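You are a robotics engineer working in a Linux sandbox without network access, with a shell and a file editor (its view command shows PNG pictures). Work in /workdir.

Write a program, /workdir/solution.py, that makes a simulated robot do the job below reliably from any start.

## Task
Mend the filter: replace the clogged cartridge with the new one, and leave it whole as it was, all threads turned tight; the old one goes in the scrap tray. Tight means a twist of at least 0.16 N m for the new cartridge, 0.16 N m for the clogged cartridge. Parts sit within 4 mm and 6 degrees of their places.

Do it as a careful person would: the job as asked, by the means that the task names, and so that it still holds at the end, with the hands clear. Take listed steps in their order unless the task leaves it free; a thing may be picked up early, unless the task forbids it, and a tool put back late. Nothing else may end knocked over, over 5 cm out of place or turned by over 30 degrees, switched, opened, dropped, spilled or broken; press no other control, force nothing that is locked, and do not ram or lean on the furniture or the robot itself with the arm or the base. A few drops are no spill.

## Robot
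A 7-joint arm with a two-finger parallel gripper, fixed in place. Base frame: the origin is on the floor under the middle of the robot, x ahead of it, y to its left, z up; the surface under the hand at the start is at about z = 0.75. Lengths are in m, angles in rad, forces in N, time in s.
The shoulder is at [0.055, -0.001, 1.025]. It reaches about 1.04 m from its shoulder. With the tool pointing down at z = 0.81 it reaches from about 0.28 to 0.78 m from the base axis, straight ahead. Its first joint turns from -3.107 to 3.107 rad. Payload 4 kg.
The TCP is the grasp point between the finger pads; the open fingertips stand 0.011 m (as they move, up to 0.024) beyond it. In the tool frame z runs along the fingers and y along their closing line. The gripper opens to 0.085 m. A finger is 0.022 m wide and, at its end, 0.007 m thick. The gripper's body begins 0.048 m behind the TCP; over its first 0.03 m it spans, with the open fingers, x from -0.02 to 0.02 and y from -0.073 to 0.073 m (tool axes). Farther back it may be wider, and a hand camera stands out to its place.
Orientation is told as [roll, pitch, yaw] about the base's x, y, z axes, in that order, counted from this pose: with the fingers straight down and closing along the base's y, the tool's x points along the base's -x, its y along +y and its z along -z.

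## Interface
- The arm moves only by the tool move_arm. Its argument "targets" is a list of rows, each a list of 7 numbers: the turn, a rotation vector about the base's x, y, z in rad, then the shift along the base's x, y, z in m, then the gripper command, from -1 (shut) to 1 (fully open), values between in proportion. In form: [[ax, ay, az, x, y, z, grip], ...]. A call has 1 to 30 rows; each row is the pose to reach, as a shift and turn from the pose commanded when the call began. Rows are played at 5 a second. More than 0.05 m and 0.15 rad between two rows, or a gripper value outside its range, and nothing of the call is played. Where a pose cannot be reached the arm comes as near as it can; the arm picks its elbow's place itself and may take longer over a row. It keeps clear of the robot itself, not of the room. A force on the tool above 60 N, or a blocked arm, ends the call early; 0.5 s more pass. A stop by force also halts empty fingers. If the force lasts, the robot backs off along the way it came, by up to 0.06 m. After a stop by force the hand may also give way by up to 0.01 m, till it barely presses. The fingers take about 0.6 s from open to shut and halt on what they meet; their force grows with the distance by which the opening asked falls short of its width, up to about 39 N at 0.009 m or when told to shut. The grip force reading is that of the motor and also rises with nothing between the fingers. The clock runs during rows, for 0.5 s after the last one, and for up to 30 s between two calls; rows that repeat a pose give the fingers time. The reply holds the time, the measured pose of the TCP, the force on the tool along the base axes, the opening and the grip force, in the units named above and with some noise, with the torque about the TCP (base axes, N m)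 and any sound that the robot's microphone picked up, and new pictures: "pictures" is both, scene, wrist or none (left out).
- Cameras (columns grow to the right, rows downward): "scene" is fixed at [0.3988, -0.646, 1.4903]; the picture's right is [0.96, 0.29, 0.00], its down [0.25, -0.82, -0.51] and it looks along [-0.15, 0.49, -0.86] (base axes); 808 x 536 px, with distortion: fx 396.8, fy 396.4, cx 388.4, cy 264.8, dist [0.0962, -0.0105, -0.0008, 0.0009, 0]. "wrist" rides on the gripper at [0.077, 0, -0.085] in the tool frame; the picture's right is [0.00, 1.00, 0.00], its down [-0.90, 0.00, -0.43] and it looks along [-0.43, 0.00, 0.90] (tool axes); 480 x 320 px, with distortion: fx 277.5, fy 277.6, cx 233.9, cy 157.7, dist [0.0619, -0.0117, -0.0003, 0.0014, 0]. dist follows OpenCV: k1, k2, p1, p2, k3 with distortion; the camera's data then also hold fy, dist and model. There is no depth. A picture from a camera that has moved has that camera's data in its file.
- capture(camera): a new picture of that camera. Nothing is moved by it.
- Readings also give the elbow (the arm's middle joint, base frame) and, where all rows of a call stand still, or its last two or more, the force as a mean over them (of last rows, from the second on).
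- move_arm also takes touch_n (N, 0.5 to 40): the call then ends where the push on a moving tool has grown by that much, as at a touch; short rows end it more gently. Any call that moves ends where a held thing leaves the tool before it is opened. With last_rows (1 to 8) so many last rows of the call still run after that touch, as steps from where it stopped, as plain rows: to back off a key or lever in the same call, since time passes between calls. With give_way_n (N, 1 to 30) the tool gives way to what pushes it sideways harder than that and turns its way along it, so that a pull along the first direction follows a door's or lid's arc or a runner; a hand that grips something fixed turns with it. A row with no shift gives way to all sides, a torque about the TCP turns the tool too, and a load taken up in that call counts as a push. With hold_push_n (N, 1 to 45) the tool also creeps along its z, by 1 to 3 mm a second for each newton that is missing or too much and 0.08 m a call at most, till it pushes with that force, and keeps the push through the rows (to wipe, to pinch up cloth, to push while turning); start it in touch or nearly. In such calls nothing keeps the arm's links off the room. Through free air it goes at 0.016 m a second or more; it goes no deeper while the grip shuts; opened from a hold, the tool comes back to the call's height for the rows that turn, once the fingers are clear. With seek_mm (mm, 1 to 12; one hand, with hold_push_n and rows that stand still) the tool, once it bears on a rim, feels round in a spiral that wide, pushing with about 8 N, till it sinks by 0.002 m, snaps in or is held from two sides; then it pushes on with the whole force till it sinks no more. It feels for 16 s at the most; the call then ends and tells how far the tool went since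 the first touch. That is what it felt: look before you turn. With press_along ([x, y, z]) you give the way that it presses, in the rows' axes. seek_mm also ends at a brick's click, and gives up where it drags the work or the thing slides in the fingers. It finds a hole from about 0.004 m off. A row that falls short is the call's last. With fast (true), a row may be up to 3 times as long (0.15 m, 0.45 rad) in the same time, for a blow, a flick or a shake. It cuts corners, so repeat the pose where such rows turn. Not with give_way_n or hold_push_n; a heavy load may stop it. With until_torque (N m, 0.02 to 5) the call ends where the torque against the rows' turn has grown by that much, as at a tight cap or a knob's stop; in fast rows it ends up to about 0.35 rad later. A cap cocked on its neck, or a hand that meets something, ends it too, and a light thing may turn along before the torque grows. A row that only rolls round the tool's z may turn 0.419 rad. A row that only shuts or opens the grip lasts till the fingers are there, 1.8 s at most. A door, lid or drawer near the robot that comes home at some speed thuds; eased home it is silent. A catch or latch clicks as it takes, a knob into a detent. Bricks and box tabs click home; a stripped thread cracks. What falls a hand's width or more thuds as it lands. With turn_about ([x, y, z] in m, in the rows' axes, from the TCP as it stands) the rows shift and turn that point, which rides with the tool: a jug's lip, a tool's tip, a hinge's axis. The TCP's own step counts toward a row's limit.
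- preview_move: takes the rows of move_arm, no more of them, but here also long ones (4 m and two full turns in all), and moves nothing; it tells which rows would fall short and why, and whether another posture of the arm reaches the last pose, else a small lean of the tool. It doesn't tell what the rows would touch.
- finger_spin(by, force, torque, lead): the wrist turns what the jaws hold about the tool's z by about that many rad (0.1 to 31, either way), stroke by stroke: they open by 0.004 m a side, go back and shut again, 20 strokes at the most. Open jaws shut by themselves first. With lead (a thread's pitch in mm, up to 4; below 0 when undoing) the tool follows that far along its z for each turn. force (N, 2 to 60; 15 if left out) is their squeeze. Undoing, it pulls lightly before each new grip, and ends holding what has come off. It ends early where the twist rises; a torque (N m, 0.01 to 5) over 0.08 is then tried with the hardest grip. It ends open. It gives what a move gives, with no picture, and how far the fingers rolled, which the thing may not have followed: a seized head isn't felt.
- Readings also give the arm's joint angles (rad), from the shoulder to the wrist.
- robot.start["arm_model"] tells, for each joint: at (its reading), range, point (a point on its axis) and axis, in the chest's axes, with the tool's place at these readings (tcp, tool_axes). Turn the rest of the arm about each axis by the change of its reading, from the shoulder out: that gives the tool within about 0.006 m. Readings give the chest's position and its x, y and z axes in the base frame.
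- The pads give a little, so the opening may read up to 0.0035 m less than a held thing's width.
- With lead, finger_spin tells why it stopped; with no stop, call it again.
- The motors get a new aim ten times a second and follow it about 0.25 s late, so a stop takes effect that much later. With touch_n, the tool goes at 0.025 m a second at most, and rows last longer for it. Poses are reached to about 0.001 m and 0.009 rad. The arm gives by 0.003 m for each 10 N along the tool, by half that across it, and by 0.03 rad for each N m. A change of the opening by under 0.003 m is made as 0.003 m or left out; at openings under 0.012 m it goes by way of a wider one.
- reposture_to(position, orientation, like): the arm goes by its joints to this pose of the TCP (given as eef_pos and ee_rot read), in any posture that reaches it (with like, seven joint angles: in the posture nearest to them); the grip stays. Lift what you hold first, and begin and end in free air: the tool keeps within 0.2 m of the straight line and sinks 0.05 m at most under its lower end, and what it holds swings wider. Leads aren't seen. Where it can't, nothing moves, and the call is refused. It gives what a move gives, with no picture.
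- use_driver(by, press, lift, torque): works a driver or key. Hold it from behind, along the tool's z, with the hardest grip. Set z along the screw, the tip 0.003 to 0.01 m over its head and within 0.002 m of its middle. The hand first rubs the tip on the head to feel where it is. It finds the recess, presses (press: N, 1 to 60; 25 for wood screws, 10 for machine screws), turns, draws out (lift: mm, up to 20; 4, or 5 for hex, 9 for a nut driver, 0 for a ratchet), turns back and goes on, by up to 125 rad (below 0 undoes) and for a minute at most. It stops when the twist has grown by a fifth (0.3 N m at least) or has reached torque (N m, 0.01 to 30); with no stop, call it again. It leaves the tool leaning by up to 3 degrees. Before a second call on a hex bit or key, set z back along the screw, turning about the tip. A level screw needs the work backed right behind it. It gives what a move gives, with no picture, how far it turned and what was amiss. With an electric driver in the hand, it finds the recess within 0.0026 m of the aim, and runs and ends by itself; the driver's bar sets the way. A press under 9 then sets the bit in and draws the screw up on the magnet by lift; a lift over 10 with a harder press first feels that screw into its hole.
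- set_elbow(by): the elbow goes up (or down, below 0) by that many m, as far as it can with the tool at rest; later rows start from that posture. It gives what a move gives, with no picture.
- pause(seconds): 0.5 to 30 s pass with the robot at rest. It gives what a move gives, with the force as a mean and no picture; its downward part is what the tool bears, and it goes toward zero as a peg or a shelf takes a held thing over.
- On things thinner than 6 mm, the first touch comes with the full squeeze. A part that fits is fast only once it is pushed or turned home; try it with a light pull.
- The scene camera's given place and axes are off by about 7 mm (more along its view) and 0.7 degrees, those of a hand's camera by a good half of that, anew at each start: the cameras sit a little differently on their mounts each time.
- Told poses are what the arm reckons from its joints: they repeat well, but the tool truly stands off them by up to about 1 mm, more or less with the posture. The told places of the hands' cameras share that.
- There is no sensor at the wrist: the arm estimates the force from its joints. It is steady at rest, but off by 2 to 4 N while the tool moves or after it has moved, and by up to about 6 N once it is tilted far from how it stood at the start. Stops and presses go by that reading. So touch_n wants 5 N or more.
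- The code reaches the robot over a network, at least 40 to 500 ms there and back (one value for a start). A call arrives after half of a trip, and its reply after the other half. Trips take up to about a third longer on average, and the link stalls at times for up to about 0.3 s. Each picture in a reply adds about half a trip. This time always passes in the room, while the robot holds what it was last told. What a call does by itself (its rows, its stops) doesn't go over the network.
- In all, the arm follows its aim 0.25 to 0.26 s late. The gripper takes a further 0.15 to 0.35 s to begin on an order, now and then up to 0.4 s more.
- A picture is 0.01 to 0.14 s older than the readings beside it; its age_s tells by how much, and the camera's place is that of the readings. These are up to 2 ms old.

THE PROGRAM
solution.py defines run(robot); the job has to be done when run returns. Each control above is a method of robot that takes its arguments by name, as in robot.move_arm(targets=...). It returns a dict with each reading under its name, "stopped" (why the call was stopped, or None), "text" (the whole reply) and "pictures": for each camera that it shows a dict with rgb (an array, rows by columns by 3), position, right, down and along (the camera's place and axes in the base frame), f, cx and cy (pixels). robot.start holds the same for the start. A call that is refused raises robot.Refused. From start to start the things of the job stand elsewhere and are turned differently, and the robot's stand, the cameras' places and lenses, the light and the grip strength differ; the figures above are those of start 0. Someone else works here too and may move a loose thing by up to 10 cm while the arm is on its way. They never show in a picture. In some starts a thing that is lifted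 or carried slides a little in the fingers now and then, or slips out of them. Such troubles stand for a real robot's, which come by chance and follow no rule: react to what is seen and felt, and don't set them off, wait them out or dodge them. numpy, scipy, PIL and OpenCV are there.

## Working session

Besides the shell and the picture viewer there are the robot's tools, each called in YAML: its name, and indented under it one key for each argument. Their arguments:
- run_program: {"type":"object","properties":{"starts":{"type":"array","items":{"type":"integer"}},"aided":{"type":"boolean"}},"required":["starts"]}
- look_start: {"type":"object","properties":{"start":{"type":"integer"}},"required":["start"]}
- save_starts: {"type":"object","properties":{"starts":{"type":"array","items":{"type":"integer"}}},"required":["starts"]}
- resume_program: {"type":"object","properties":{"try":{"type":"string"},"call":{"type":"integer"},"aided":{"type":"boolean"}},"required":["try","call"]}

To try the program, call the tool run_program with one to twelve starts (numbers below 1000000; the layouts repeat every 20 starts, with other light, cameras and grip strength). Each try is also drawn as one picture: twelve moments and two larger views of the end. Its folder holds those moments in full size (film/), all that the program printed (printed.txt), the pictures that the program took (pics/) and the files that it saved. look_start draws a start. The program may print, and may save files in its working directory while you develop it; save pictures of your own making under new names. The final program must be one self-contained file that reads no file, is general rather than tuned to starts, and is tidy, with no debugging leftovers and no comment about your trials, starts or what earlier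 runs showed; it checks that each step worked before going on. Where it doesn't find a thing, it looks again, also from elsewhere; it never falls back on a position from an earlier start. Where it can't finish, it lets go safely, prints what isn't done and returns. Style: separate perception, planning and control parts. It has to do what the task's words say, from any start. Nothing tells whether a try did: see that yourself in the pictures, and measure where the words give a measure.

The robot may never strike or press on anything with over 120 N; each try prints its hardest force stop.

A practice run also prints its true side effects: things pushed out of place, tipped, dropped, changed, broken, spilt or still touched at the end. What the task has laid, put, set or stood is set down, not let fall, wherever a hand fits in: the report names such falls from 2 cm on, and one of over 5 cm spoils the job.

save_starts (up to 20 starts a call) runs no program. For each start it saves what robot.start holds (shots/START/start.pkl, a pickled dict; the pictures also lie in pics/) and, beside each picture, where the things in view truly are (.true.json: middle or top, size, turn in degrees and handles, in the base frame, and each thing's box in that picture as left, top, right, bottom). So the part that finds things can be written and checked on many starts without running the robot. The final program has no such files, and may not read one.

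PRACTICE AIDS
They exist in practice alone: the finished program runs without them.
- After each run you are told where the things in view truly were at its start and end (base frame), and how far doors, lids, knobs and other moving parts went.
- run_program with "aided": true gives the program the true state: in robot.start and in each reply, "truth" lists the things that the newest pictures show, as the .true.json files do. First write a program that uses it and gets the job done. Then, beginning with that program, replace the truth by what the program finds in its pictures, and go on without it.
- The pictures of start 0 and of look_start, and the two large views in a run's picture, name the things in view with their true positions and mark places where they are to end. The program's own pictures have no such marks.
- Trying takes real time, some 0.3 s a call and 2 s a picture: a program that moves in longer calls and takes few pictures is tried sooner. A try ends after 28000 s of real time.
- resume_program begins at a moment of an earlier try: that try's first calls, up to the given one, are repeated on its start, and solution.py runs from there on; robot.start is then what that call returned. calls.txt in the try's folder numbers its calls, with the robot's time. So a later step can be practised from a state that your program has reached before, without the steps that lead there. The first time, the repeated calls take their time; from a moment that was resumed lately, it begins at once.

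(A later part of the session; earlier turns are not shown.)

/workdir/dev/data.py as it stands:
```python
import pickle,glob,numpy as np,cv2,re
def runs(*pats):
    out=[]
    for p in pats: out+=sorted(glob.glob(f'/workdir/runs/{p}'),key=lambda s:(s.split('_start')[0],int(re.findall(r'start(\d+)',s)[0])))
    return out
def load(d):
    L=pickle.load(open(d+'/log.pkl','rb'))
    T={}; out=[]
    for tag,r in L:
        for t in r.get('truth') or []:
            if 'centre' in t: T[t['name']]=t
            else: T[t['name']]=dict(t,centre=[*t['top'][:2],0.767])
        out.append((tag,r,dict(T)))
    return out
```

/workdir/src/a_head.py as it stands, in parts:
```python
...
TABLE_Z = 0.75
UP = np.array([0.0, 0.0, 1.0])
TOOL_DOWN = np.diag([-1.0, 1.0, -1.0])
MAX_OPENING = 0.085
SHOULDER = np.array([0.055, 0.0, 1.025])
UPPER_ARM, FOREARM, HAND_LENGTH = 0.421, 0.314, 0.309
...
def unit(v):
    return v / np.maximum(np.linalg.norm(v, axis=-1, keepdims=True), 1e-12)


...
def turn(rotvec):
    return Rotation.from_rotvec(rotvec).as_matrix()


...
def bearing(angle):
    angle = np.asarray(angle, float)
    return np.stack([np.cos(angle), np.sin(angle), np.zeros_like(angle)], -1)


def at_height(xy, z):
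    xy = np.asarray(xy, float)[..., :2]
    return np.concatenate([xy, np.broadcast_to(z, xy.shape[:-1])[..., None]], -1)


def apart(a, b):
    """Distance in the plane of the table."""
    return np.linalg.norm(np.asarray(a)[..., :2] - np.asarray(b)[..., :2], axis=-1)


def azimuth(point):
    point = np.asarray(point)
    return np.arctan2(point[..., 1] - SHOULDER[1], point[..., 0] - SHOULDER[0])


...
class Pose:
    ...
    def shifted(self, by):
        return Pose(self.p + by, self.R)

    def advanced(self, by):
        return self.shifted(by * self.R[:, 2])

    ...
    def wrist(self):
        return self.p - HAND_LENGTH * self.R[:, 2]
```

View /workdir/dev/a.png

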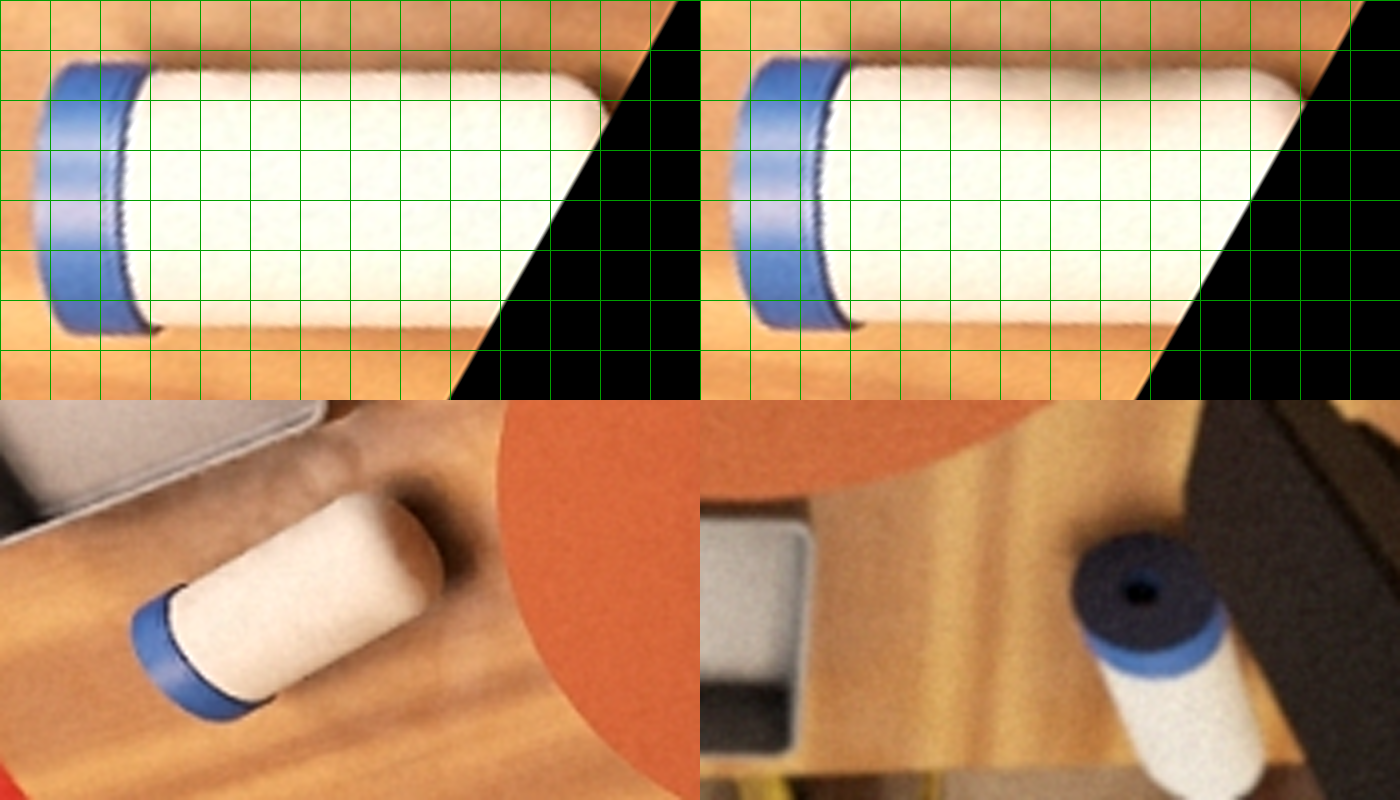

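```bash
cd /workdir; cat >> src/a_head.py <<'E'
    def moved(self, twist):
        """Shifted by the twist's first three numbers and turned by its last three."""
        return Pose(self.p + twist[:3], turn(twist[3:]) @ self.R)

    def place(self, points):
        return self.p + points @ self.R.T

    def compose(self, other):
        return Pose(self.place(other.p), self.R @ other.R)

    def inverse(self):
        return Pose(-self.p @ self.R, self.R.T)


def upright(xy, z=TABLE_Z, yaw=0.0):
    return Pose(at_height(xy, z), turn(UP * yaw))


def ring(radius, z, count=48):
    return at_height(radius * bearing(np.arange(count) * 2 * np.pi / count), z)


def fingertip_depth(opening):
    """How far the fingertips stand beyond the TCP."""
    return 0.024 - 0.013 * (opening / MAX_OPENING) ** 3


# The parts, each in a frame whose origin is the middle of its foot.
POT_RADIUS, POT_HEIGHT = 0.097, 0.140
LID_HEIGHT, LID_EDGE, LID_PLUG = 0.053, 0.020, 0.008
KNOB_WIDTH = 0.036
SEAT_HEIGHT, STUD_HEIGHT = 0.021, 0.028
WASHER_RADIUS, STUD_RADIUS = 0.016, 0.006
CARTRIDGE_LENGTH, BODY_RADIUS, CAP_RADIUS, CAP_LENGTH = 0.107, 0.025, 0.027, 0.018
TRAY_HALF, TRAY_HEIGHT, TRAY_FLOOR = np.array([0.075, 0.065]), 0.035, 0.004
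LEAFLET_HALF, LEAFLET_HEIGHT, LEAFLET_LEAN, LEAFLET_DEPTH = 0.21, 0.265, 0.135, 0.195
RIM_Z = TABLE_Z + POT_HEIGHT


def lying(middle, yaw):
    """A cartridge on its side, its round end towards yaw."""
    R = turn(UP * yaw) @ turn([0.0, np.radians(92), 0.0])
    return Pose(at_height(middle, TABLE_Z + 0.026) - R[:, 2] * CARTRIDGE_LENGTH / 2, R)


def middle_of(cartridge):
    return cartridge.advanced(CARTRIDGE_LENGTH / 2).p


def stands(cartridge):
    return cartridge.R[2, 2] > 0.9

E
python3 - <<'E'
s=open('/workdir/src/a_head.py').read()
s=s.replace("        return self.p - HAND_LENGTH * self.R[:, 2]\n\n","        return self.p - HAND_LENGTH * self.R[:, 2]\n\n")
open('/workdir/src/a_head.py','w').write(s)
E
cat > src/b_perc.py <<'E'

# =============================================================================
# Perception
# =============================================================================

SLIDE = np.eye(6)[[0, 1]]               # freedoms of a round thing on the table
SLIDE_AND_TURN = np.eye(6)[[0, 1, 5]]
MOUNT_SPREAD = np.array([0.003] * 3 + [0.006] * 3)


def ramp(value, low, high):
    return np.clip((value - low) / (high - low), 0.0, 1.0)


def lookup(image, pixels):
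    """Interpolated image values at an array of pixel positions of any shape."""
    flat = pixels.reshape(-1, 2).astype(np.float32)
    padded = np.concatenate([flat, np.zeros((-len(flat) % 512 + 512, 2), np.float32)])
    values = cv2.remap(image, padded.reshape(-1, 512, 2), None, cv2.INTER_LINEAR,
                       borderMode=cv2.BORDER_REPLICATE)
    return values.reshape(len(padded), -1)[:len(flat)].reshape(pixels.shape[:-1] + image.shape[2:])


@dataclass
class Optics:
    """What has been learnt about a camera: its mounting error and its hue of clay."""
    mount: np.ndarray
    clay_hue: float = 19.0


class View:
    """One picture with its camera's geometry and its maps of materials."""

    def __init__(self, picture, optics, tool=None, opening=MAX_OPENING):
        self.optics, self.tool = optics, tool
        self.rgb = cv2.GaussianBlur(np.asarray(picture["rgb"], np.float32) / 255, (0, 0), 0.7)
        self.told = Pose(np.asarray(picture["position"], float),
                         np.array([picture[k] for k in ("right", "down", "along")], float).T)
        self.focal = np.array([picture["f"], picture.get("fy", picture["f"])], float)
        self.centre = np.array([picture["cx"], picture["cy"]], float)
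        self.dist = np.asarray(picture.get("dist", np.zeros(5)), float)
        self.clear = np.zeros(self.rgb.shape[:2], np.float32)
        self.clear[2:-2, 2:-2] = 1.0
        self._maps = {}
        if tool is not None:
            self._hide_fingers(opening)

    def _hide_fingers(self, opening):
        tip = fingertip_depth(opening) + 0.003
        for side in (-1, 1):
            for half, inner, outer, back, front in ((0.014, -0.002, 0.014, -0.03, tip),
                                                    (0.021, 0.002, 0.045, -0.05, tip - 0.036)):
                self.hide(self.tool.place(np.array(
                    [[x, side * (opening / 2 + y), z]
                     for x in (-half, half) for y in (inner, outer) for z in (back, front)])))

    def hide(self, points):
        """Disregards what lies behind the convex body with these corners."""
        cv2.fillConvexPoly(self.clear, self.hull(points), 0.0)

    def hull(self, points):
        pixels = np.clip(self.project(points), -4000, 4000)
        return cv2.convexHull(np.round(pixels).astype(np.int32))

    def camera(self, mount=None):
        mount = self.optics.mount if mount is None else mount
        return self.told.compose(Pose(mount[:3], turn(mount[3:])))

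    def project(self, points, mount=None):
        camera = self.camera(mount)
        local = (points - camera.p) @ camera.R
        flat = local[..., :2] / np.maximum(local[..., 2:], 1e-3)
        x, y = flat[..., 0], flat[..., 1]
        k1, k2, p1, p2, k3 = self.dist
        r2 = np.minimum(x * x + y * y, 4.0)
        radial = 1 + r2 * (k1 + r2 * (k2 + r2 * k3))
        bent = np.stack([x * radial + 2 * p1 * x * y + p2 * (r2 + 2 * x * x),
                         y * radial + 2 * p2 * x * y + p1 * (r2 + 2 * y * y)], -1)
        return bent * self.focal + self.centre

    def on_level(self, pixel, z):
        """The point at height z that a pixel shows."""
        bent = (np.asarray(pixel, float) - self.centre) / self.focal
        flat = cv2.undistortPoints(bent.reshape(1, 1, 2), np.eye(3), self.dist).ravel()
        camera = self.camera()
        ray = camera.R @ np.append(flat, 1.0)
        return camera.p + ray * (z - camera.p[2]) / min(ray[2], -1e-3)

    def sample(self, material, points):
        """How much the points look like the material, and which of them are in view."""
        pixels = self.project(points)
        return lookup(self.material(material), pixels), lookup(self.clear, pixels) > 0.9

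    def material(self, name):
        key = (name, self.optics.clay_hue)
        if key not in self._maps:
            self._maps[key] = self._classify(name).astype(np.float32)
        return self._maps[key]

    def _classify(self, name):
        hue, saturation, value = cv2.split(cv2.cvtColor(self.rgb, cv2.COLOR_RGB2HSV))
        hue = (hue + 180) % 360 - 180
        red, _, blue = cv2.split(self.rgb)
        clay_hue, light = self.optics.clay_hue, np.percentile(value, 90)
        yellowish = ramp(hue, clay_hue + 2.5, clay_hue + 6.5)
        pale = ramp(saturation * value / (value + 0.1), 0.42, 0.16)
        if name == "hue":
            return hue
        if name == "clay":
            return ramp(hue, 5, 10) * (1 - yellowish) * ramp(saturation, 0.4, 0.55)
        if name == "wood":
            return yellowish * ramp(hue, 54, 46) * saturation * np.sqrt(value / light)
        if name == "blue":
            return ramp((blue - red) / (blue + red + 0.1), -0.03, 0.12)
        if name == "grey":
            return pale
        if name == "white":
            return pale * ramp(value / light, 0.3, 0.7)
        if name == "brown":
            return ramp(hue, clay_hue + 1, clay_hue + 6) * ramp(saturation, 0.3, 0.45)
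        return ramp(value / light, 0.55, 0.3) * ramp(saturation * value / light, 0.25, 0.12)


# A shape is a list of convex pieces, each a material and the piece's corner points.
def cartridge_shape(material):
    arc = np.linspace(0, np.pi / 2, 5)
    rounded = [ring(BODY_RADIUS - 0.013 * (1 - np.cos(a)),
                    CARTRIDGE_LENGTH - 0.013 * (1 - np.sin(a)), 32) for a in arc]
    return [("blue", np.vstack([ring(CAP_RADIUS, z, 32) for z in (0.0, CAP_LENGTH)])),
            (material, np.vstack([ring(BODY_RADIUS, CAP_LENGTH, 32), *rounded]))]


def rectangle(half, z, steps=(-1, 1)):
    return np.array([[half[0] * a, half[1] * b, z] for a in steps for b in steps
                     if max(abs(a), abs(b)) == 1])


def on_leaflet(across, up):
    """Points of the leaflet's face; its frame has x along the foot and y to the back."""
    across, up = np.broadcast_arrays(across, up)
    return np.stack([across, up * LEAFLET_LEAN, up * LEAFLET_HEIGHT], -1).reshape(-1, 3)


NEW, OLD = "white", "brown"
LID_SHAPE = [("clay", np.vstack([ring(POT_RADIUS, z, 96) for z in (LID_PLUG, LID_EDGE)]))]
POT_SHAPE = [("clay", np.vstack([ring(POT_RADIUS, z, 96)
                                 for z in (POT_HEIGHT - 0.012, POT_HEIGHT)]))]
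TRAY_SHAPE = [("grey", np.vstack([rectangle(TRAY_HALF - 0.007, z) + point
                                  for z in (0.0, TRAY_HEIGHT) for point in ring(0.007, 0.0, 12)]))]
LEAFLET_SHAPE = [("white", on_leaflet([[-LEAFLET_HALF], [LEAFLET_HALF]], [0.0, 1.0]))]


def outline(view, corners, spacing=3.0):
    """Points along the silhouette of a convex piece, and their outward pixel normals."""
    pixels = view.project(corners)
    order = cv2.convexHull(pixels.astype(np.float32), returnPoints=False).ravel()
    order = np.append(order, order[0])
    sides = np.diff(pixels[order], axis=0)
    run = np.append(0.0, np.cumsum(np.linalg.norm(sides, axis=1)))
    marks = np.linspace(0, run[-1], int(np.clip(run[-1] / spacing, 12, 240)), endpoint=False)
    side = np.searchsorted(run, marks, side="right") - 1
    share = ((marks - run[side]) / (run[side + 1] - run[side]))[:, None]
    points = corners[order[side]] * (1 - share) + corners[order[side + 1]] * share
    normals = unit(sides[side] @ np.array([[0.0, -1.0], [1.0, 0.0]]))
    outward = ((pixels[order[side]] - pixels[order].mean(0)) * normals).sum(1)
    return points, normals * np.sign(outward)[:, None]


def find_edges(view, shape, pose, width):
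    """Seeks the shape's outline in the picture, up to width pixels from where it is expected.

    Gives points of the shape, their normals, the edge pixels and the edges' strengths.
    """
    found = []
    offsets = np.arange(-width - 3.0, width + 3.1, 0.5)
    for material, corners in shape:
        points, normals = outline(view, pose.place(corners))
        pixels = view.project(points)
        usable = lookup(view.clear, pixels) > 0.9
        for _, other in shape:
            if other is not corners:
                hull = view.hull(pose.place(other))
                usable &= [cv2.pointPolygonTest(hull, tuple(map(float, q)), True) < -0.5
                           for q in pixels]
        points, normals, pixels = points[usable], normals[usable], pixels[usable]
        if not len(points):
            continue
        lines = pixels[:, None] + offsets[None, :, None] * normals[:, None]
        colour, kind = lookup(view.rgb, lines), lookup(view.material(material), lines)
        inner, outer = colour[:, 3:-9], colour[:, 9:-3]
        step = np.linalg.norm(inner - outer, axis=-1) / (0.15 + (inner + outer).mean(-1) / 2)
        step *= lookup(view.clear, lines)[:, 6:-6] > 0.9
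        score = step * (0.1 + kind[:, :-12]) * (1.1 - 0.8 * kind[:, 12:])
        score *= 1 - 0.5 * (offsets[6:-6] / width) ** 2
        best = score.argmax(1)
        near = np.abs(np.arange(step.shape[1]) - best[:, None]) <= 4
        peak = np.maximum(step - 0.75 * (step * near).max(1, keepdims=True), 0) * near + 1e-9
        edge = (peak * offsets[6:-6]).sum(1) / peak.sum(1)
        found.append((pose.inverse().place(points), normals, pixels + edge[:, None] * normals,
                      ramp(score.max(1), 0.01, 0.12)))
    if not found:
        return np.zeros((0, 3)), np.zeros((0, 2)), np.zeros((0, 2)), np.zeros(0)
    return [np.concatenate(column) for column in zip(*found)]


def misfit(view, edges, pose, mount=None):
    points, normals, pixels, _ = edges
    return ((view.project(pose.place(points), mount) - pixels) * normals).sum(1)


def fit_outline(views, shape, pose, freedoms, widths=(10, 6, 3, 3)):
    """Moves a shape onto its edges in the views; gives its pose and the share of edges met."""
    for width in widths:
        edges = [find_edges(view, shape, pose, width) for view in views]
        strength = np.concatenate([e[3] for e in edges])
        if len(strength) < 15:
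            return pose, 0.0

        def errors(amounts, start=pose, edges=edges):
            trial = start.moved(amounts @ freedoms)
            return np.concatenate([misfit(v, e, trial) for v, e in zip(views, edges)])

        amounts = least_squares(lambda a: np.append(errors(a) * strength, 20 * a),
                                np.zeros(len(freedoms)), loss="cauchy", f_scale=width / 5,
                                x_scale=0.01, max_nfev=30).x
        support = np.mean((np.abs(errors(amounts)) < 1.5) & (strength > 0.3))
        pose = pose.moved(amounts @ freedoms)
    return pose, float(support)


def grid(centre, half, step):
    steps = np.arange(-half, half + step / 2, step)
    return np.asarray(centre)[:2] + np.stack(np.meshgrid(steps, steps), -1).reshape(-1, 2)


def mean_look(views, material, points):
    """Mean likeness to the material over the last axis of points; nan if mostly unseen."""
    total = count = 0.0
    for view in views:
        values, seen = view.sample(material, points)
        total, count = total + (values * seen).sum(-1), count + seen.sum(-1)
    return np.where(count >= 0.5 * points.shape[-2], total / np.maximum(count, 1), np.nan)


def best_match(views, material, inside, outside, places, yaws=(0.0,), z=TABLE_Z):
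    """The pose at which the inside points show the material and the outside ones do not."""
    best, best_score = None, 0.0
    origins = at_height(places, z)[:, None]
    for yaw in yaws if len(places) else ():
        axes = turn(UP * yaw).T
        score = np.nan_to_num(mean_look(views, material, origins + inside @ axes)
                              - mean_look(views, material, origins + outside @ axes))
        if score.max() > best_score:
            best, best_score = upright(places[score.argmax()], z, yaw), float(score.max())
    return best, best_score


def guess_disc(views, z, near, within):
    """Rough place of a clay disc as wide as the pot whose top edge is at height z."""
    places = grid(near, within, 0.012)
    places = places[apart(places, SHOULDER) < 0.85]
    inside = np.vstack([ring(r, 0.0, 12) for r in (0.045, 0.083)])
    return best_match(views, "clay", inside, ring(0.112, 0.0, 24), places, z=z)


def find_round(views, shape, z, near, within):
    """The lid or the open pot with its foot at height z, or None."""
    guess, score = guess_disc(views, z + shape[0][1][:, 2].max(), near, within)
    if score < 0.3:
        return None
    pose, support = fit_outline(views, shape, upright(guess.p, z), SLIDE, (14, 8, 5, 3))
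    return pose, support


def calibrate(views, lid):
    """Learns the hand camera's mounting error from several views of the lid."""
    optics = views[0].optics
    hues = [values[seen] for values, seen in
            (view.sample("hue", lid.place(ring(0.07, LID_EDGE))) for view in views)]
    optics.clay_hue = float(np.median(np.concatenate(hues)))
    for width in (14, 6, 3):
        edges = [find_edges(view, LID_SHAPE, lid, width) for view in views]

        def errors(x, start=lid, edges=edges):
            trial = start.moved(x[6:] @ SLIDE)
            return np.concatenate([misfit(v, e, trial, x[:6]) * e[3] for v, e in zip(views, edges)])

        def robust(x, scale=width / 5, errors=errors):
            error = errors(x)
            return np.append(error / np.sqrt(1 + (error / scale) ** 2), 2 * x[:6] / MOUNT_SPREAD)

        x = least_squares(robust, np.append(optics.mount, [0.0, 0.0]), x_scale=0.003).x
        support = np.mean(np.abs(errors(x)) < 1.0)
        optics.mount, lid = x[:6], lid.moved(x[6:] @ SLIDE)
    return lid, float(support)


def find_tray(views, places):
    steps = (-1, -0.5, 0, 0.5, 1)
    inside = np.vstack([rectangle(TRAY_HALF - margin, TRAY_HEIGHT, steps)
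                        for margin in (0.012, 0.035)])
    outside = rectangle(TRAY_HALF + 0.016, TRAY_HEIGHT / 2, steps)
    places = places[mean_look(views, "grey", at_height(places, TABLE_Z)[:, None] + inside) > 0.4]
    guess, score = best_match(views, "grey", inside, outside, places, np.radians(range(0, 180, 10)))
    if score < 0.3:
        return None
    fits = [fit_outline(views, TRAY_SHAPE, guess.moved(np.eye(6)[5] * yaw), SLIDE_AND_TURN)
            for yaw in (0.0, np.pi / 2)]
    return max(fits, key=lambda fit: fit[1])


def find_leaflet(views, pot):
    across, up = np.linspace(-0.19, 0.19, 9), np.linspace(0.05, 0.6, 5)
    sides = np.array([[-1.0], [1.0]])
    inside = np.vstack([on_leaflet(across, 0.03), on_leaflet(sides * (LEAFLET_HALF - 0.01), up)])
    outside = np.vstack([on_leaflet(across, 0.0) - [0.0, 0.02, 0.0],
                         on_leaflet(sides * (LEAFLET_HALF + 0.02), up)])
    places = grid(pot.p, 0.5, 0.015)
    places = places[mean_look(views, "white", at_height(places, TABLE_Z)[:, None]
                              + ring(0.02, 0.0, 8)) > 0.15]
    yaws = azimuth(pot.p) - np.pi / 2 + np.radians(np.arange(-75, 76, 5))
    guess, score = best_match(views, "white", inside, outside, places, yaws)
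    if score < 0.3:
        return None
    return fit_outline(views, LEAFLET_SHAPE, guess, SLIDE_AND_TURN)


def likeness(views, shape, pose):
    """How well the pieces' materials fill the shape's silhouette and end at it."""
    scores = []
    for view in views:
        masks = [cv2.fillConvexPoly(np.zeros(view.clear.shape, np.uint8),
                                    view.hull(pose.place(corners)), 1) for _, corners in shape]
        whole = np.max(masks, axis=0)
        size = int(np.sqrt(whole.sum()) / 6) * 2 + 3
        around = (cv2.dilate(whole, np.ones((size, size), np.uint8)) > whole) & (view.clear > 0)
        own = [(mask > np.sum(masks, axis=0) - mask) & (view.clear > 0) for mask in masks]
        if min(mask.sum() for mask in own) >= 8 and around.any():
            scores.append(np.mean([view.material(name)[mask].mean()
                                   - 0.5 * view.material(name)[around].mean()
                                   for (name, _), mask in zip(shape, own)]))
    return float(np.mean(scores)) if scores else 0.0


def blue_spots(view):
    count, _, stats, centres = cv2.connectedComponentsWithStats(
        ((view.material("blue") > 0.5) & (view.clear > 0)).astype(np.uint8))
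    return [centres[i] for i in range(1, count) if stats[i, cv2.CC_STAT_AREA] >= 8]


def find_cartridge(views, material, allowed, prior=None, floor=TABLE_Z):
    """A cartridge lying or standing where allowed(point) holds, or None."""
    shape, lift = cartridge_shape(material), UP * (floor - TABLE_Z)
    guesses = [] if prior is None else [(1.0, prior)]
    for view in views:
        for spot in blue_spots(view):
            cap = view.on_level(spot, floor + 0.035)
            if not allowed(cap):
                continue
            foot = view.on_level(spot, floor + 0.01)
            away = unit(at_height(foot - view.camera().p, 0.0))
            options = [lying(cap + 0.045 * bearing(yaw), yaw).shifted(lift)
                       for yaw in np.radians(np.arange(0, 360, 15))]
            scored = [(likeness([view], shape, pose), pose) for pose in options]
            standing = upright(foot + 0.018 * away, floor)
            guesses += [max(scored, key=lambda s: s[0]),
                        (likeness([view], shape, standing), standing)]
    results = []
    for _, guess in sorted(guesses, key=lambda s: -s[0])[:6]:
        size = np.mean([view.focal[0] / np.linalg.norm(view.camera().p - guess.p) for view in views])
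        widths = (int(0.016 * size) + 2, int(0.009 * size) + 2, 5, 3, 3)
        pose, support = fit_outline(views, shape, guess,
                                    SLIDE if stands(guess) else SLIDE_AND_TURN, widths)
        if allowed(middle_of(pose)):
            results.append((pose, support, likeness(views, shape, pose)))
    return max(results, key=lambda r: r[1] + r[2], default=None)


def find_table(views, pot, things):
    """Corners of the convex part of the table top seen around the pot."""
    step, half = 0.008, 0.64
    places = grid(pot.p, half, step)
    side = int(round(np.sqrt(len(places))))
    total, count = np.zeros(len(places)), np.zeros(len(places))
    for view in views:
        pixels = view.project(at_height(places, TABLE_Z))
        clear = view.clear.copy()
        for corners in things:
            cv2.fillConvexPoly(clear, view.hull(corners), 0.0)
        seen = lookup(cv2.erode(clear, np.ones((3, 3), np.uint8)), pixels) > 0.9
        total += lookup(view.material("wood"), pixels) * seen
        count += seen
    wood = total / np.maximum(count, 1)
    typical = np.median(wood[(count > 0) & (apart(places, pot.p) < 0.2)])
    mask = (wood > 0.68 * typical) | (apart(places, pot.p) < 0.14)
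    mask = cv2.morphologyEx(mask.reshape(side, side).astype(np.uint8), cv2.MORPH_OPEN,
                            np.ones((3, 3), np.uint8))
    labels = cv2.connectedComponents(mask)[1].ravel()
    top = (labels == labels[apart(places, pot.p).argmin()]) & (wood > 0.68 * typical)
    return cv2.convexHull(places[top].astype(np.float32)).reshape(-1, 2).astype(float)

E
cat > dev/pt.py <<'E'
import sys,time; sys.path.insert(0,'/workdir/dev')
from data import *
exec(open('/workdir/src/a_head.py').read()+open('/workdir/src/b_perc.py').read()+open('/workdir/src/c_kin.py').read())
def tool(r): return Pose(np.array(r['eef_pos']),Rotation.from_euler('xyz',r['ee_rot']).as_matrix()@TOOL_DOWN)
def mkview(r,op): return View(r['pictures']['wrist'],op,tool(r),r['grip_width'])
def draw(view,items,scale=1):
    im=cv2.resize((view.rgb[:,:,::-1]*(0.5+0.5*view.clear[...,None])*255).astype('u1'),None,fx=scale,fy=scale,interpolation=cv2.INTER_CUBIC)
    for shape,pose in items:
        for _,c in shape:
            for q in view.project(outline(view,pose.place(c))[0]):
                if np.abs(q).max()<3000: cv2.circle(im,tuple(np.round((q+0.5)*scale-0.5).astype(int).tolist()),0,(0,255,0),-1)
    return im
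def tile(ims,cols,out='/workdir/dev/a.png'):
    ims=list(ims)
    while len(ims)%cols: ims.append(ims[0]*0)
    cv2.imwrite(out,np.vstack([np.hstack(ims[i:i+cols]) for i in range(0,len(ims),cols)]))
np.set_printoptions(precision=1,suppress=True,linewidth=200)
E
cat > dev/t1.py <<'E'
from pt import *
ims=[]; M=[]
for d in runs('007*','008*'):
    L=load(d); T=L[-1][2]; t0=time.time()
    op=Optics(np.zeros(6)); tl=np.array(T['clay filter lid']['centre'])
    sv=View(L[0][1]['pictures']['scene'],Optics(np.zeros(6)))
    g,gs=guess_disc([sv],0.902,SHOULDER,0.85)
    V=[mkview(r,op) for tag,r,_ in L if tag in('over','lid')]
    lid,sup=find_round(V[:1],LID_SHAPE,0.882,g.p,0.25)
    e0=(lid.p-tl)[:2]*1e3
    lid,sup2=calibrate(V,lid); M.append(op.mount*1e3)
    leaf,ls=find_leaflet(V[:4],lid)
    tray,ts=find_tray(V[:4],grid(lid.p,0.5,0.012))
    pot=upright(lid.p)
    table=find_table(V[:4],pot,[np.vstack([lid.place(LID_SHAPE[0][1]),pot.place(ring(0.08,0))]),leaf.place(LEAFLET_SHAPE[0][1]),tray.place(TRAY_SHAPE[0][1])])
    c,cs,cl=find_cartridge(V[:4],NEW,lambda p: apart(p,lid.p)<0.55)
    yaw=lambda R,i: np.degrees(np.arctan2(R[1,i],R[0,i]))
    print(d[-7:],'scene %.2f'%gs,(g.p-tl)[:2]*1e3,'lid %.2f %.2f'%(sup,sup2),e0,(lid.p-tl)[:2]*1e3,'hue %.0f'%op.clay_hue,
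      '| leaf %.2f'%ls,(leaf.place(np.array([0,0.0965,0]))-T['leaflet']['centre'])[:2]*1e3,'%.0f'%((yaw(leaf.R,0)-T['leaflet']['yaw']+90)%180-90),
      '| tray %.2f'%ts,(tray.p-T['scrap tray']['centre'])[:2]*1e3,'%.0f'%((yaw(tray.R,0)-T['scrap tray']['yaw']+90)%180-90),
      '| cart %.2f %.2f'%(cs,cl),(middle_of(c)-T['new cartridge']['centre'])[:2]*1e3,'%.0f'%((yaw(c.R,2)-T['new cartridge']['yaw']+180)%360-180),'t%.0f'%(time.time()-t0))
    ims.append(cv2.resize(draw(V[0],[(LID_SHAPE,lid),(LEAFLET_SHAPE,leaf),(TRAY_SHAPE,tray),(cartridge_shape(NEW),c),([('',at_height(table,0))],upright([0,0]))]),None,fx=.8,fy=.8,interpolation=cv2.INTER_AREA))
print(np.mean(M,0),np.std(M,0))
tile(ims,5)
E
cd dev; python3 t1.py
```

```text
Traceback (most recent call last):
  File "/workdir/dev/t1.py", line 8, in <module>
    V=[mkview(r,op) for tag,r,_ in L if tag in('over','lid')]
       ~~~~~~^^^^^^
  File "/workdir/dev/pt.py", line 5, in mkview
    def mkview(r,op): return View(r['pictures']['wrist'],op,tool(r),r['grip_width'])
                                  ~~~~~~~~~~~~~^^^^^^^^^
KeyError: 'wrist'
```

```bash
cd /workdir/dev; python3 - <<'E'
from data import *
for d in runs('007*','008*'):
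    for tag,r,_ in load(d):
        if tag in('over','lid') and ('wrist' not in r['pictures'] or r['stopped']): print(d,tag,r['stopped'],r['joint angles'])
E
sed -i "s/if tag in('over','lid')\]/if tag in('over','lid') and r['pictures']]/" t1.py; python3 t1.py
```

```text
/workdir/runs/007_start20 lid None [-0.96, 0.661, 0.4, 1.054, -0.243, 1.47, -0.942]
/workdir/runs/007_start21 lid None [-0.815, 0.777, 0.37, 0.827, -0.258, 1.569, -0.972]
/workdir/runs/007_start22 lid None [-0.18, 0.682, 0.408, 1.018, -0.253, 1.489, -0.949]
/workdir/runs/007_start23 lid None [-0.867, 0.653, 0.386, 1.065, -0.236, 1.463, -0.946]
/workdir/runs/007_start24 lid None [-1.021, 0.634, 0.452, 1.114, -0.264, 1.445, -0.915]
/workdir/runs/007_start25 lid None [-0.829, 0.705, 0.401, 0.972, -0.258, 1.503, -0.948]
/workdir/runs/007_start26 lid None [-0.67, 0.508, 0.435, 1.325, -0.213, 1.354, -0.923]
/workdir/runs/007_start27 lid None [-1.159, 0.815, 0.326, 0.744, -0.239, 1.607, -0.995]
/workdir/runs/007_start28 lid None [-0.789, 0.337, 0.365, 1.574, -0.126, 1.25, -0.97]
/workdir/runs/007_start29 lid None [-0.74, 0.517, 0.431, 1.309, -0.215, 1.358, -0.925]
/workdir/runs/007_start30 lid None [-0.574, 0.307, 0.351, 1.616, -0.108, 1.241, -0.983]
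/workdir/runs/007_start31 lid None [-0.894, 0.307, 0.33, 1.614, -0.106, 1.239, -0.983]
/workdir/runs/008_start2 lid None [-0.183, 0.681, 0.401, 1.018, -0.251, 1.485, -0.949]
/workdir/runs/008_start7 lid None [-1.147, 0.819, 0.363, 0.744, -0.264, 1.611, -0.979]
/workdir/runs/008_start8 lid None [-0.799, 0.339, 0.351, 1.571, -0.12, 1.253, -0.976]
/workdir/runs/008_start9 lid None [-0.74, 0.517, 0.431, 1.311, -0.213, 1.358, -0.923]
/workdir/runs/008_start32 lid None [-0.89, 0.733, 0.363, 0.913, -0.243, 1.531, -0.963]
/workdir/runs/008_start33 lid None [-0.801, 0.56, 0.403, 1.234, -0.213, 1.388, -0.939]
/workdir/runs/008_start34 lid None [0.742, 0.876, 0.194, 0.607, -0.148, 1.663, -1.058]
/workdir/runs/008_start35 lid None [-0.995, 0.621, 0.408, 1.129, -0.239, 1.436, -0.93]
/workdir/runs/008_start36 lid None [-0.66, 0.623, 0.422, 1.127, -0.246, 1.436, -0.927]
/workdir/runs/008_start37 lid None [0.026, 0.356, 0.372, 1.55, -0.136, 1.258, -0.967]
/workdir/runs/008_start38 lid None [-0.853, 0.796, 0.358, 0.785, -0.257, 1.592, -0.981]
/workdir/runs/008_start39 lid None [-0.817, 0.487, 0.41, 1.356, -0.192, 1.335, -0.935]
start20 scene 0.99 [ 7. -2.] lid 0.96 0.69 [-1.8 -1.3] [-0.6 -0.5] hue 19 | leaf 0.63 [0.1 1.1] -0 | tray 0.40 [751.9 -72.3] 3 | cart 0.60 0.70 [-0.7  0.9] -1 t4
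start21 scene 0.60 [-28. 108.] lid 0.44 0.70 [-0.8 28.2] [ 0.5 -0.1] hue 17 | leaf 0.70 [ 1.9 -2.1] -0 | tray 0.48 [-8.7 11. ] -90 | cart 0.85 0.63 [ 1.9 -0.8] 0 t2
start22 scene 0.61 [ 10. -18.] lid 0.86 0.77 [-1.3  3.5] [-1.2  0.4] hue 18 | leaf 0.62 [1.8 0.2] -0 | tray 0.72 [0.2 0.5] -0 | cart 0.87 0.72 [ 1.9 -3. ] 2 t2
start23 scene 0.89 [ 8. -5.] lid 0.64 0.67 [-1.4  3.5] [-1.5  0.2] hue 17 | leaf 0.66 [-1.3  2.6] 1 | tray 0.65 [-0.7  7.5] 1 | cart 0.79 0.62 [-0.3  3.9] 1 t2
start24 scene 0.99 [-10.  -3.] lid 0.70 0.79 [4.9 4.9] [-0.2  0.8] hue 19 | leaf 0.52 [ 2.2 -2.6] -0 | tray 0.59 [2.8 1.4] -0 | cart 0.76 0.74 [-2.1 -1.6] 1 t3
start25 scene 0.93 [11. -3.] lid 0.84 0.69 [5.6 1.4] [0.3 1. ] hue 17 | leaf 0.76 [ 1.2 -0.3] 0 | tray 0.64 [-0.4  4.9] -1 | cart 0.84 0.64 [0.5 1.9] -1 t3
start26 scene 1.00 [-2.  4.] lid 0.99 0.68 [-4.5  2.6] [0.1 0.9] hue 18 | leaf 0.60 [-2.4  1.9] -0 | tray 0.63 [1.4 7.4] 0 | cart 0.59 0.76 [-5.7  1.7] -1 t3
start27 scene 0.96 [18.  3.] lid 0.65 0.70 [ 6.6 14.3] [-0.3  1. ] hue 19 | leaf 0.69 [-3.2 -0.6] -0 | tray 0.70 [2.4 2.5] -0 | cart 0.82 0.65 [-1.6  2.2] -0 t3
start28 scene 0.69 [-156. -117.] lid 1.00 0.85 [ 5.6 -1.8] [1.2 0.6] hue 18 | leaf 0.65 [4.4 0.7] -0 | tray 0.55 [5.4 0.7] -0 | cart 0.65 0.70 [-1.6 -1.8] 0 t2
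start29 scene 0.73 [-2. -9.] lid 1.00 0.78 [ 0.5 -5.5] [1.2 0.4] hue 16 | leaf 0.62 [ 2.8 -2.9] -0 | tray 0.60 [3.1 3.5] 1 | cart 0.68 0.73 [-1.2 -1.4] -0 t2
start30 scene 0.85 [6. 7.] lid 0.92 0.83 [ 1.4 -4.4] [-0.3 -0.3] hue 21 | leaf 0.62 [ 1.9 -1. ] -0 | tray 0.61 [-0.7  0.8] 2 | cart 0.65 0.78 [-3.4 -2.9] 0 t3Traceback (most recent call last):
  File "/workdir/dev/t1.py", line 19, in <module>
    '| leaf %.2f'%ls,(leaf.place(np.array([0,0.0965,0]))-T['leaflet']['centre'])[:2]*1e3,'%.0f'%((yaw(leaf.R,0)-T['leaflet']['yaw']+90)%180-90),
                                                         ~^^^^^^^^^^^
KeyError: 'leaflet'
```

```bash
cd /workdir/dev; cat > t2.py <<'E'
from pt import *
import pt
R=[];ims=[]
for d in runs('007*','008*'):
    L=load(d); T=L[-1][2]
    op=Optics(np.zeros(6)); tl=np.array(T['clay filter lid']['centre'])
    V=[mkview(r,op) for tag,r,_ in L if tag in('over','lid') and r['pictures']]
    lid,s=calibrate(V,upright(tl,0.882))
    shape=[('clay',ring(0.097,0.02,96))]
    E=[find_edges(v,shape,lid,4) for v in V]
    idx=[i for i,v in enumerate(V) if apart(v.camera().p,tl)<0.095]
    def err(x):
        out=[]
        for i in idx:
            pts,n,px,w=E[i]; pts=pts*[1+x[9]/0.097,1+x[9]/0.097,1]+[0,0,x[8]]
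            out.append(misfit(V[i],(pts,n,px,w),lid.moved(x[6:8]@SLIDE),x[:6])*w)
        e=np.concatenate(out); return np.append(e/np.sqrt(1+(e/0.7)**2),1*x[:6]/MOUNT_SPREAD)
    r=least_squares(err,np.zeros(10),x_scale=0.003)
    R.append(r.x*1e3); 
    if len(ims)<6: ims+=[draw(V[i],[(LID_SHAPE,lid)],1.3) for i in (0,1,4)]
    print(d[-7:],idx,r.x*1e3,(lid.p[:2]+r.x[6:8]-tl[:2])*1e3,'rms %.2f'%np.sqrt(np.mean(r.fun**2)))
print(np.mean(R,0),np.std(R,0))
tile(ims,3)
E
python3 t2.py | tail -12
```

```text
_start7 [2, 4, 5] [-2.7 -1.1 -3.2 -5.3 -4.  -0.6  0.  -0.  -7.3  0.1] [-0.7 -0.9] rms 0.23
_start8 [0, 4, 5] [-4.6 -0.6 -3.2  1.2  3.3  0.3  0.  -0.  -6.7 -0. ] [ 1.5 -1.1] rms 0.23
_start9 [2, 4, 5] [ 2.1 -3.   4.3  7.1  1.7 -5.1  0.  -0.  -6.   0. ] [0.6 0.9] rms 0.30
start32 [2, 4, 5] [ 0.1  1.1 -2.2 -1.5 -0.3  2.7  0.  -0.  -6.9 -0.2] [1.1 1. ] rms 0.20
start33 [2, 4, 5] [ 0.1  1.3  4.5  3.7  7.  -6.7  0.  -0.  -5.8 -0.2] [-0.5  0.7] rms 0.25
start34 [4, 5] [ -1.1  -0.    0.   -2.5   4.5   2.    0.   -0.  -14.2   0.7] [-0.1 -0.9] rms 0.26
start35 [2, 4, 5] [-3.4  3.8 -2.9 -3.  -1.7  1.5 -0.  -0.  -7.8  0.4] [-1.8  0. ] rms 0.24
start36 [2, 4, 5] [ 2.1  0.4 -0.6 -0.6 -0.1 -1.   0.  -0.  -6.2  0. ] [-1.5 -1.2] rms 0.22
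start37 [0, 4, 5] [-3.8 -2.  -2.9  2.4  2.4  0.2  0.   0.  -8.5 -0.1] [-1.4  1.3] rms 0.23
start38 [2, 4, 5] [-2.5  2.1  2.2 -1.6 -1.9 -3.2  0.  -0.  -6.4  0.2] [ 0.3 -0.5] rms 0.21
start39 [2, 4, 5] [-0.9 -1.4 -2.9  5.2 -1.7  7.5  0.  -0.  -7.6 -0.1] [-0.7 -0.7] rms 0.22
[-0.3  0.4  0.8  0.3  1.6 -0.8  0.2 -0.1 -7.4  0. ] [2.5 1.9 3.8 3.1 2.8 3.5 1.  0.4 2.6 0.2]
```

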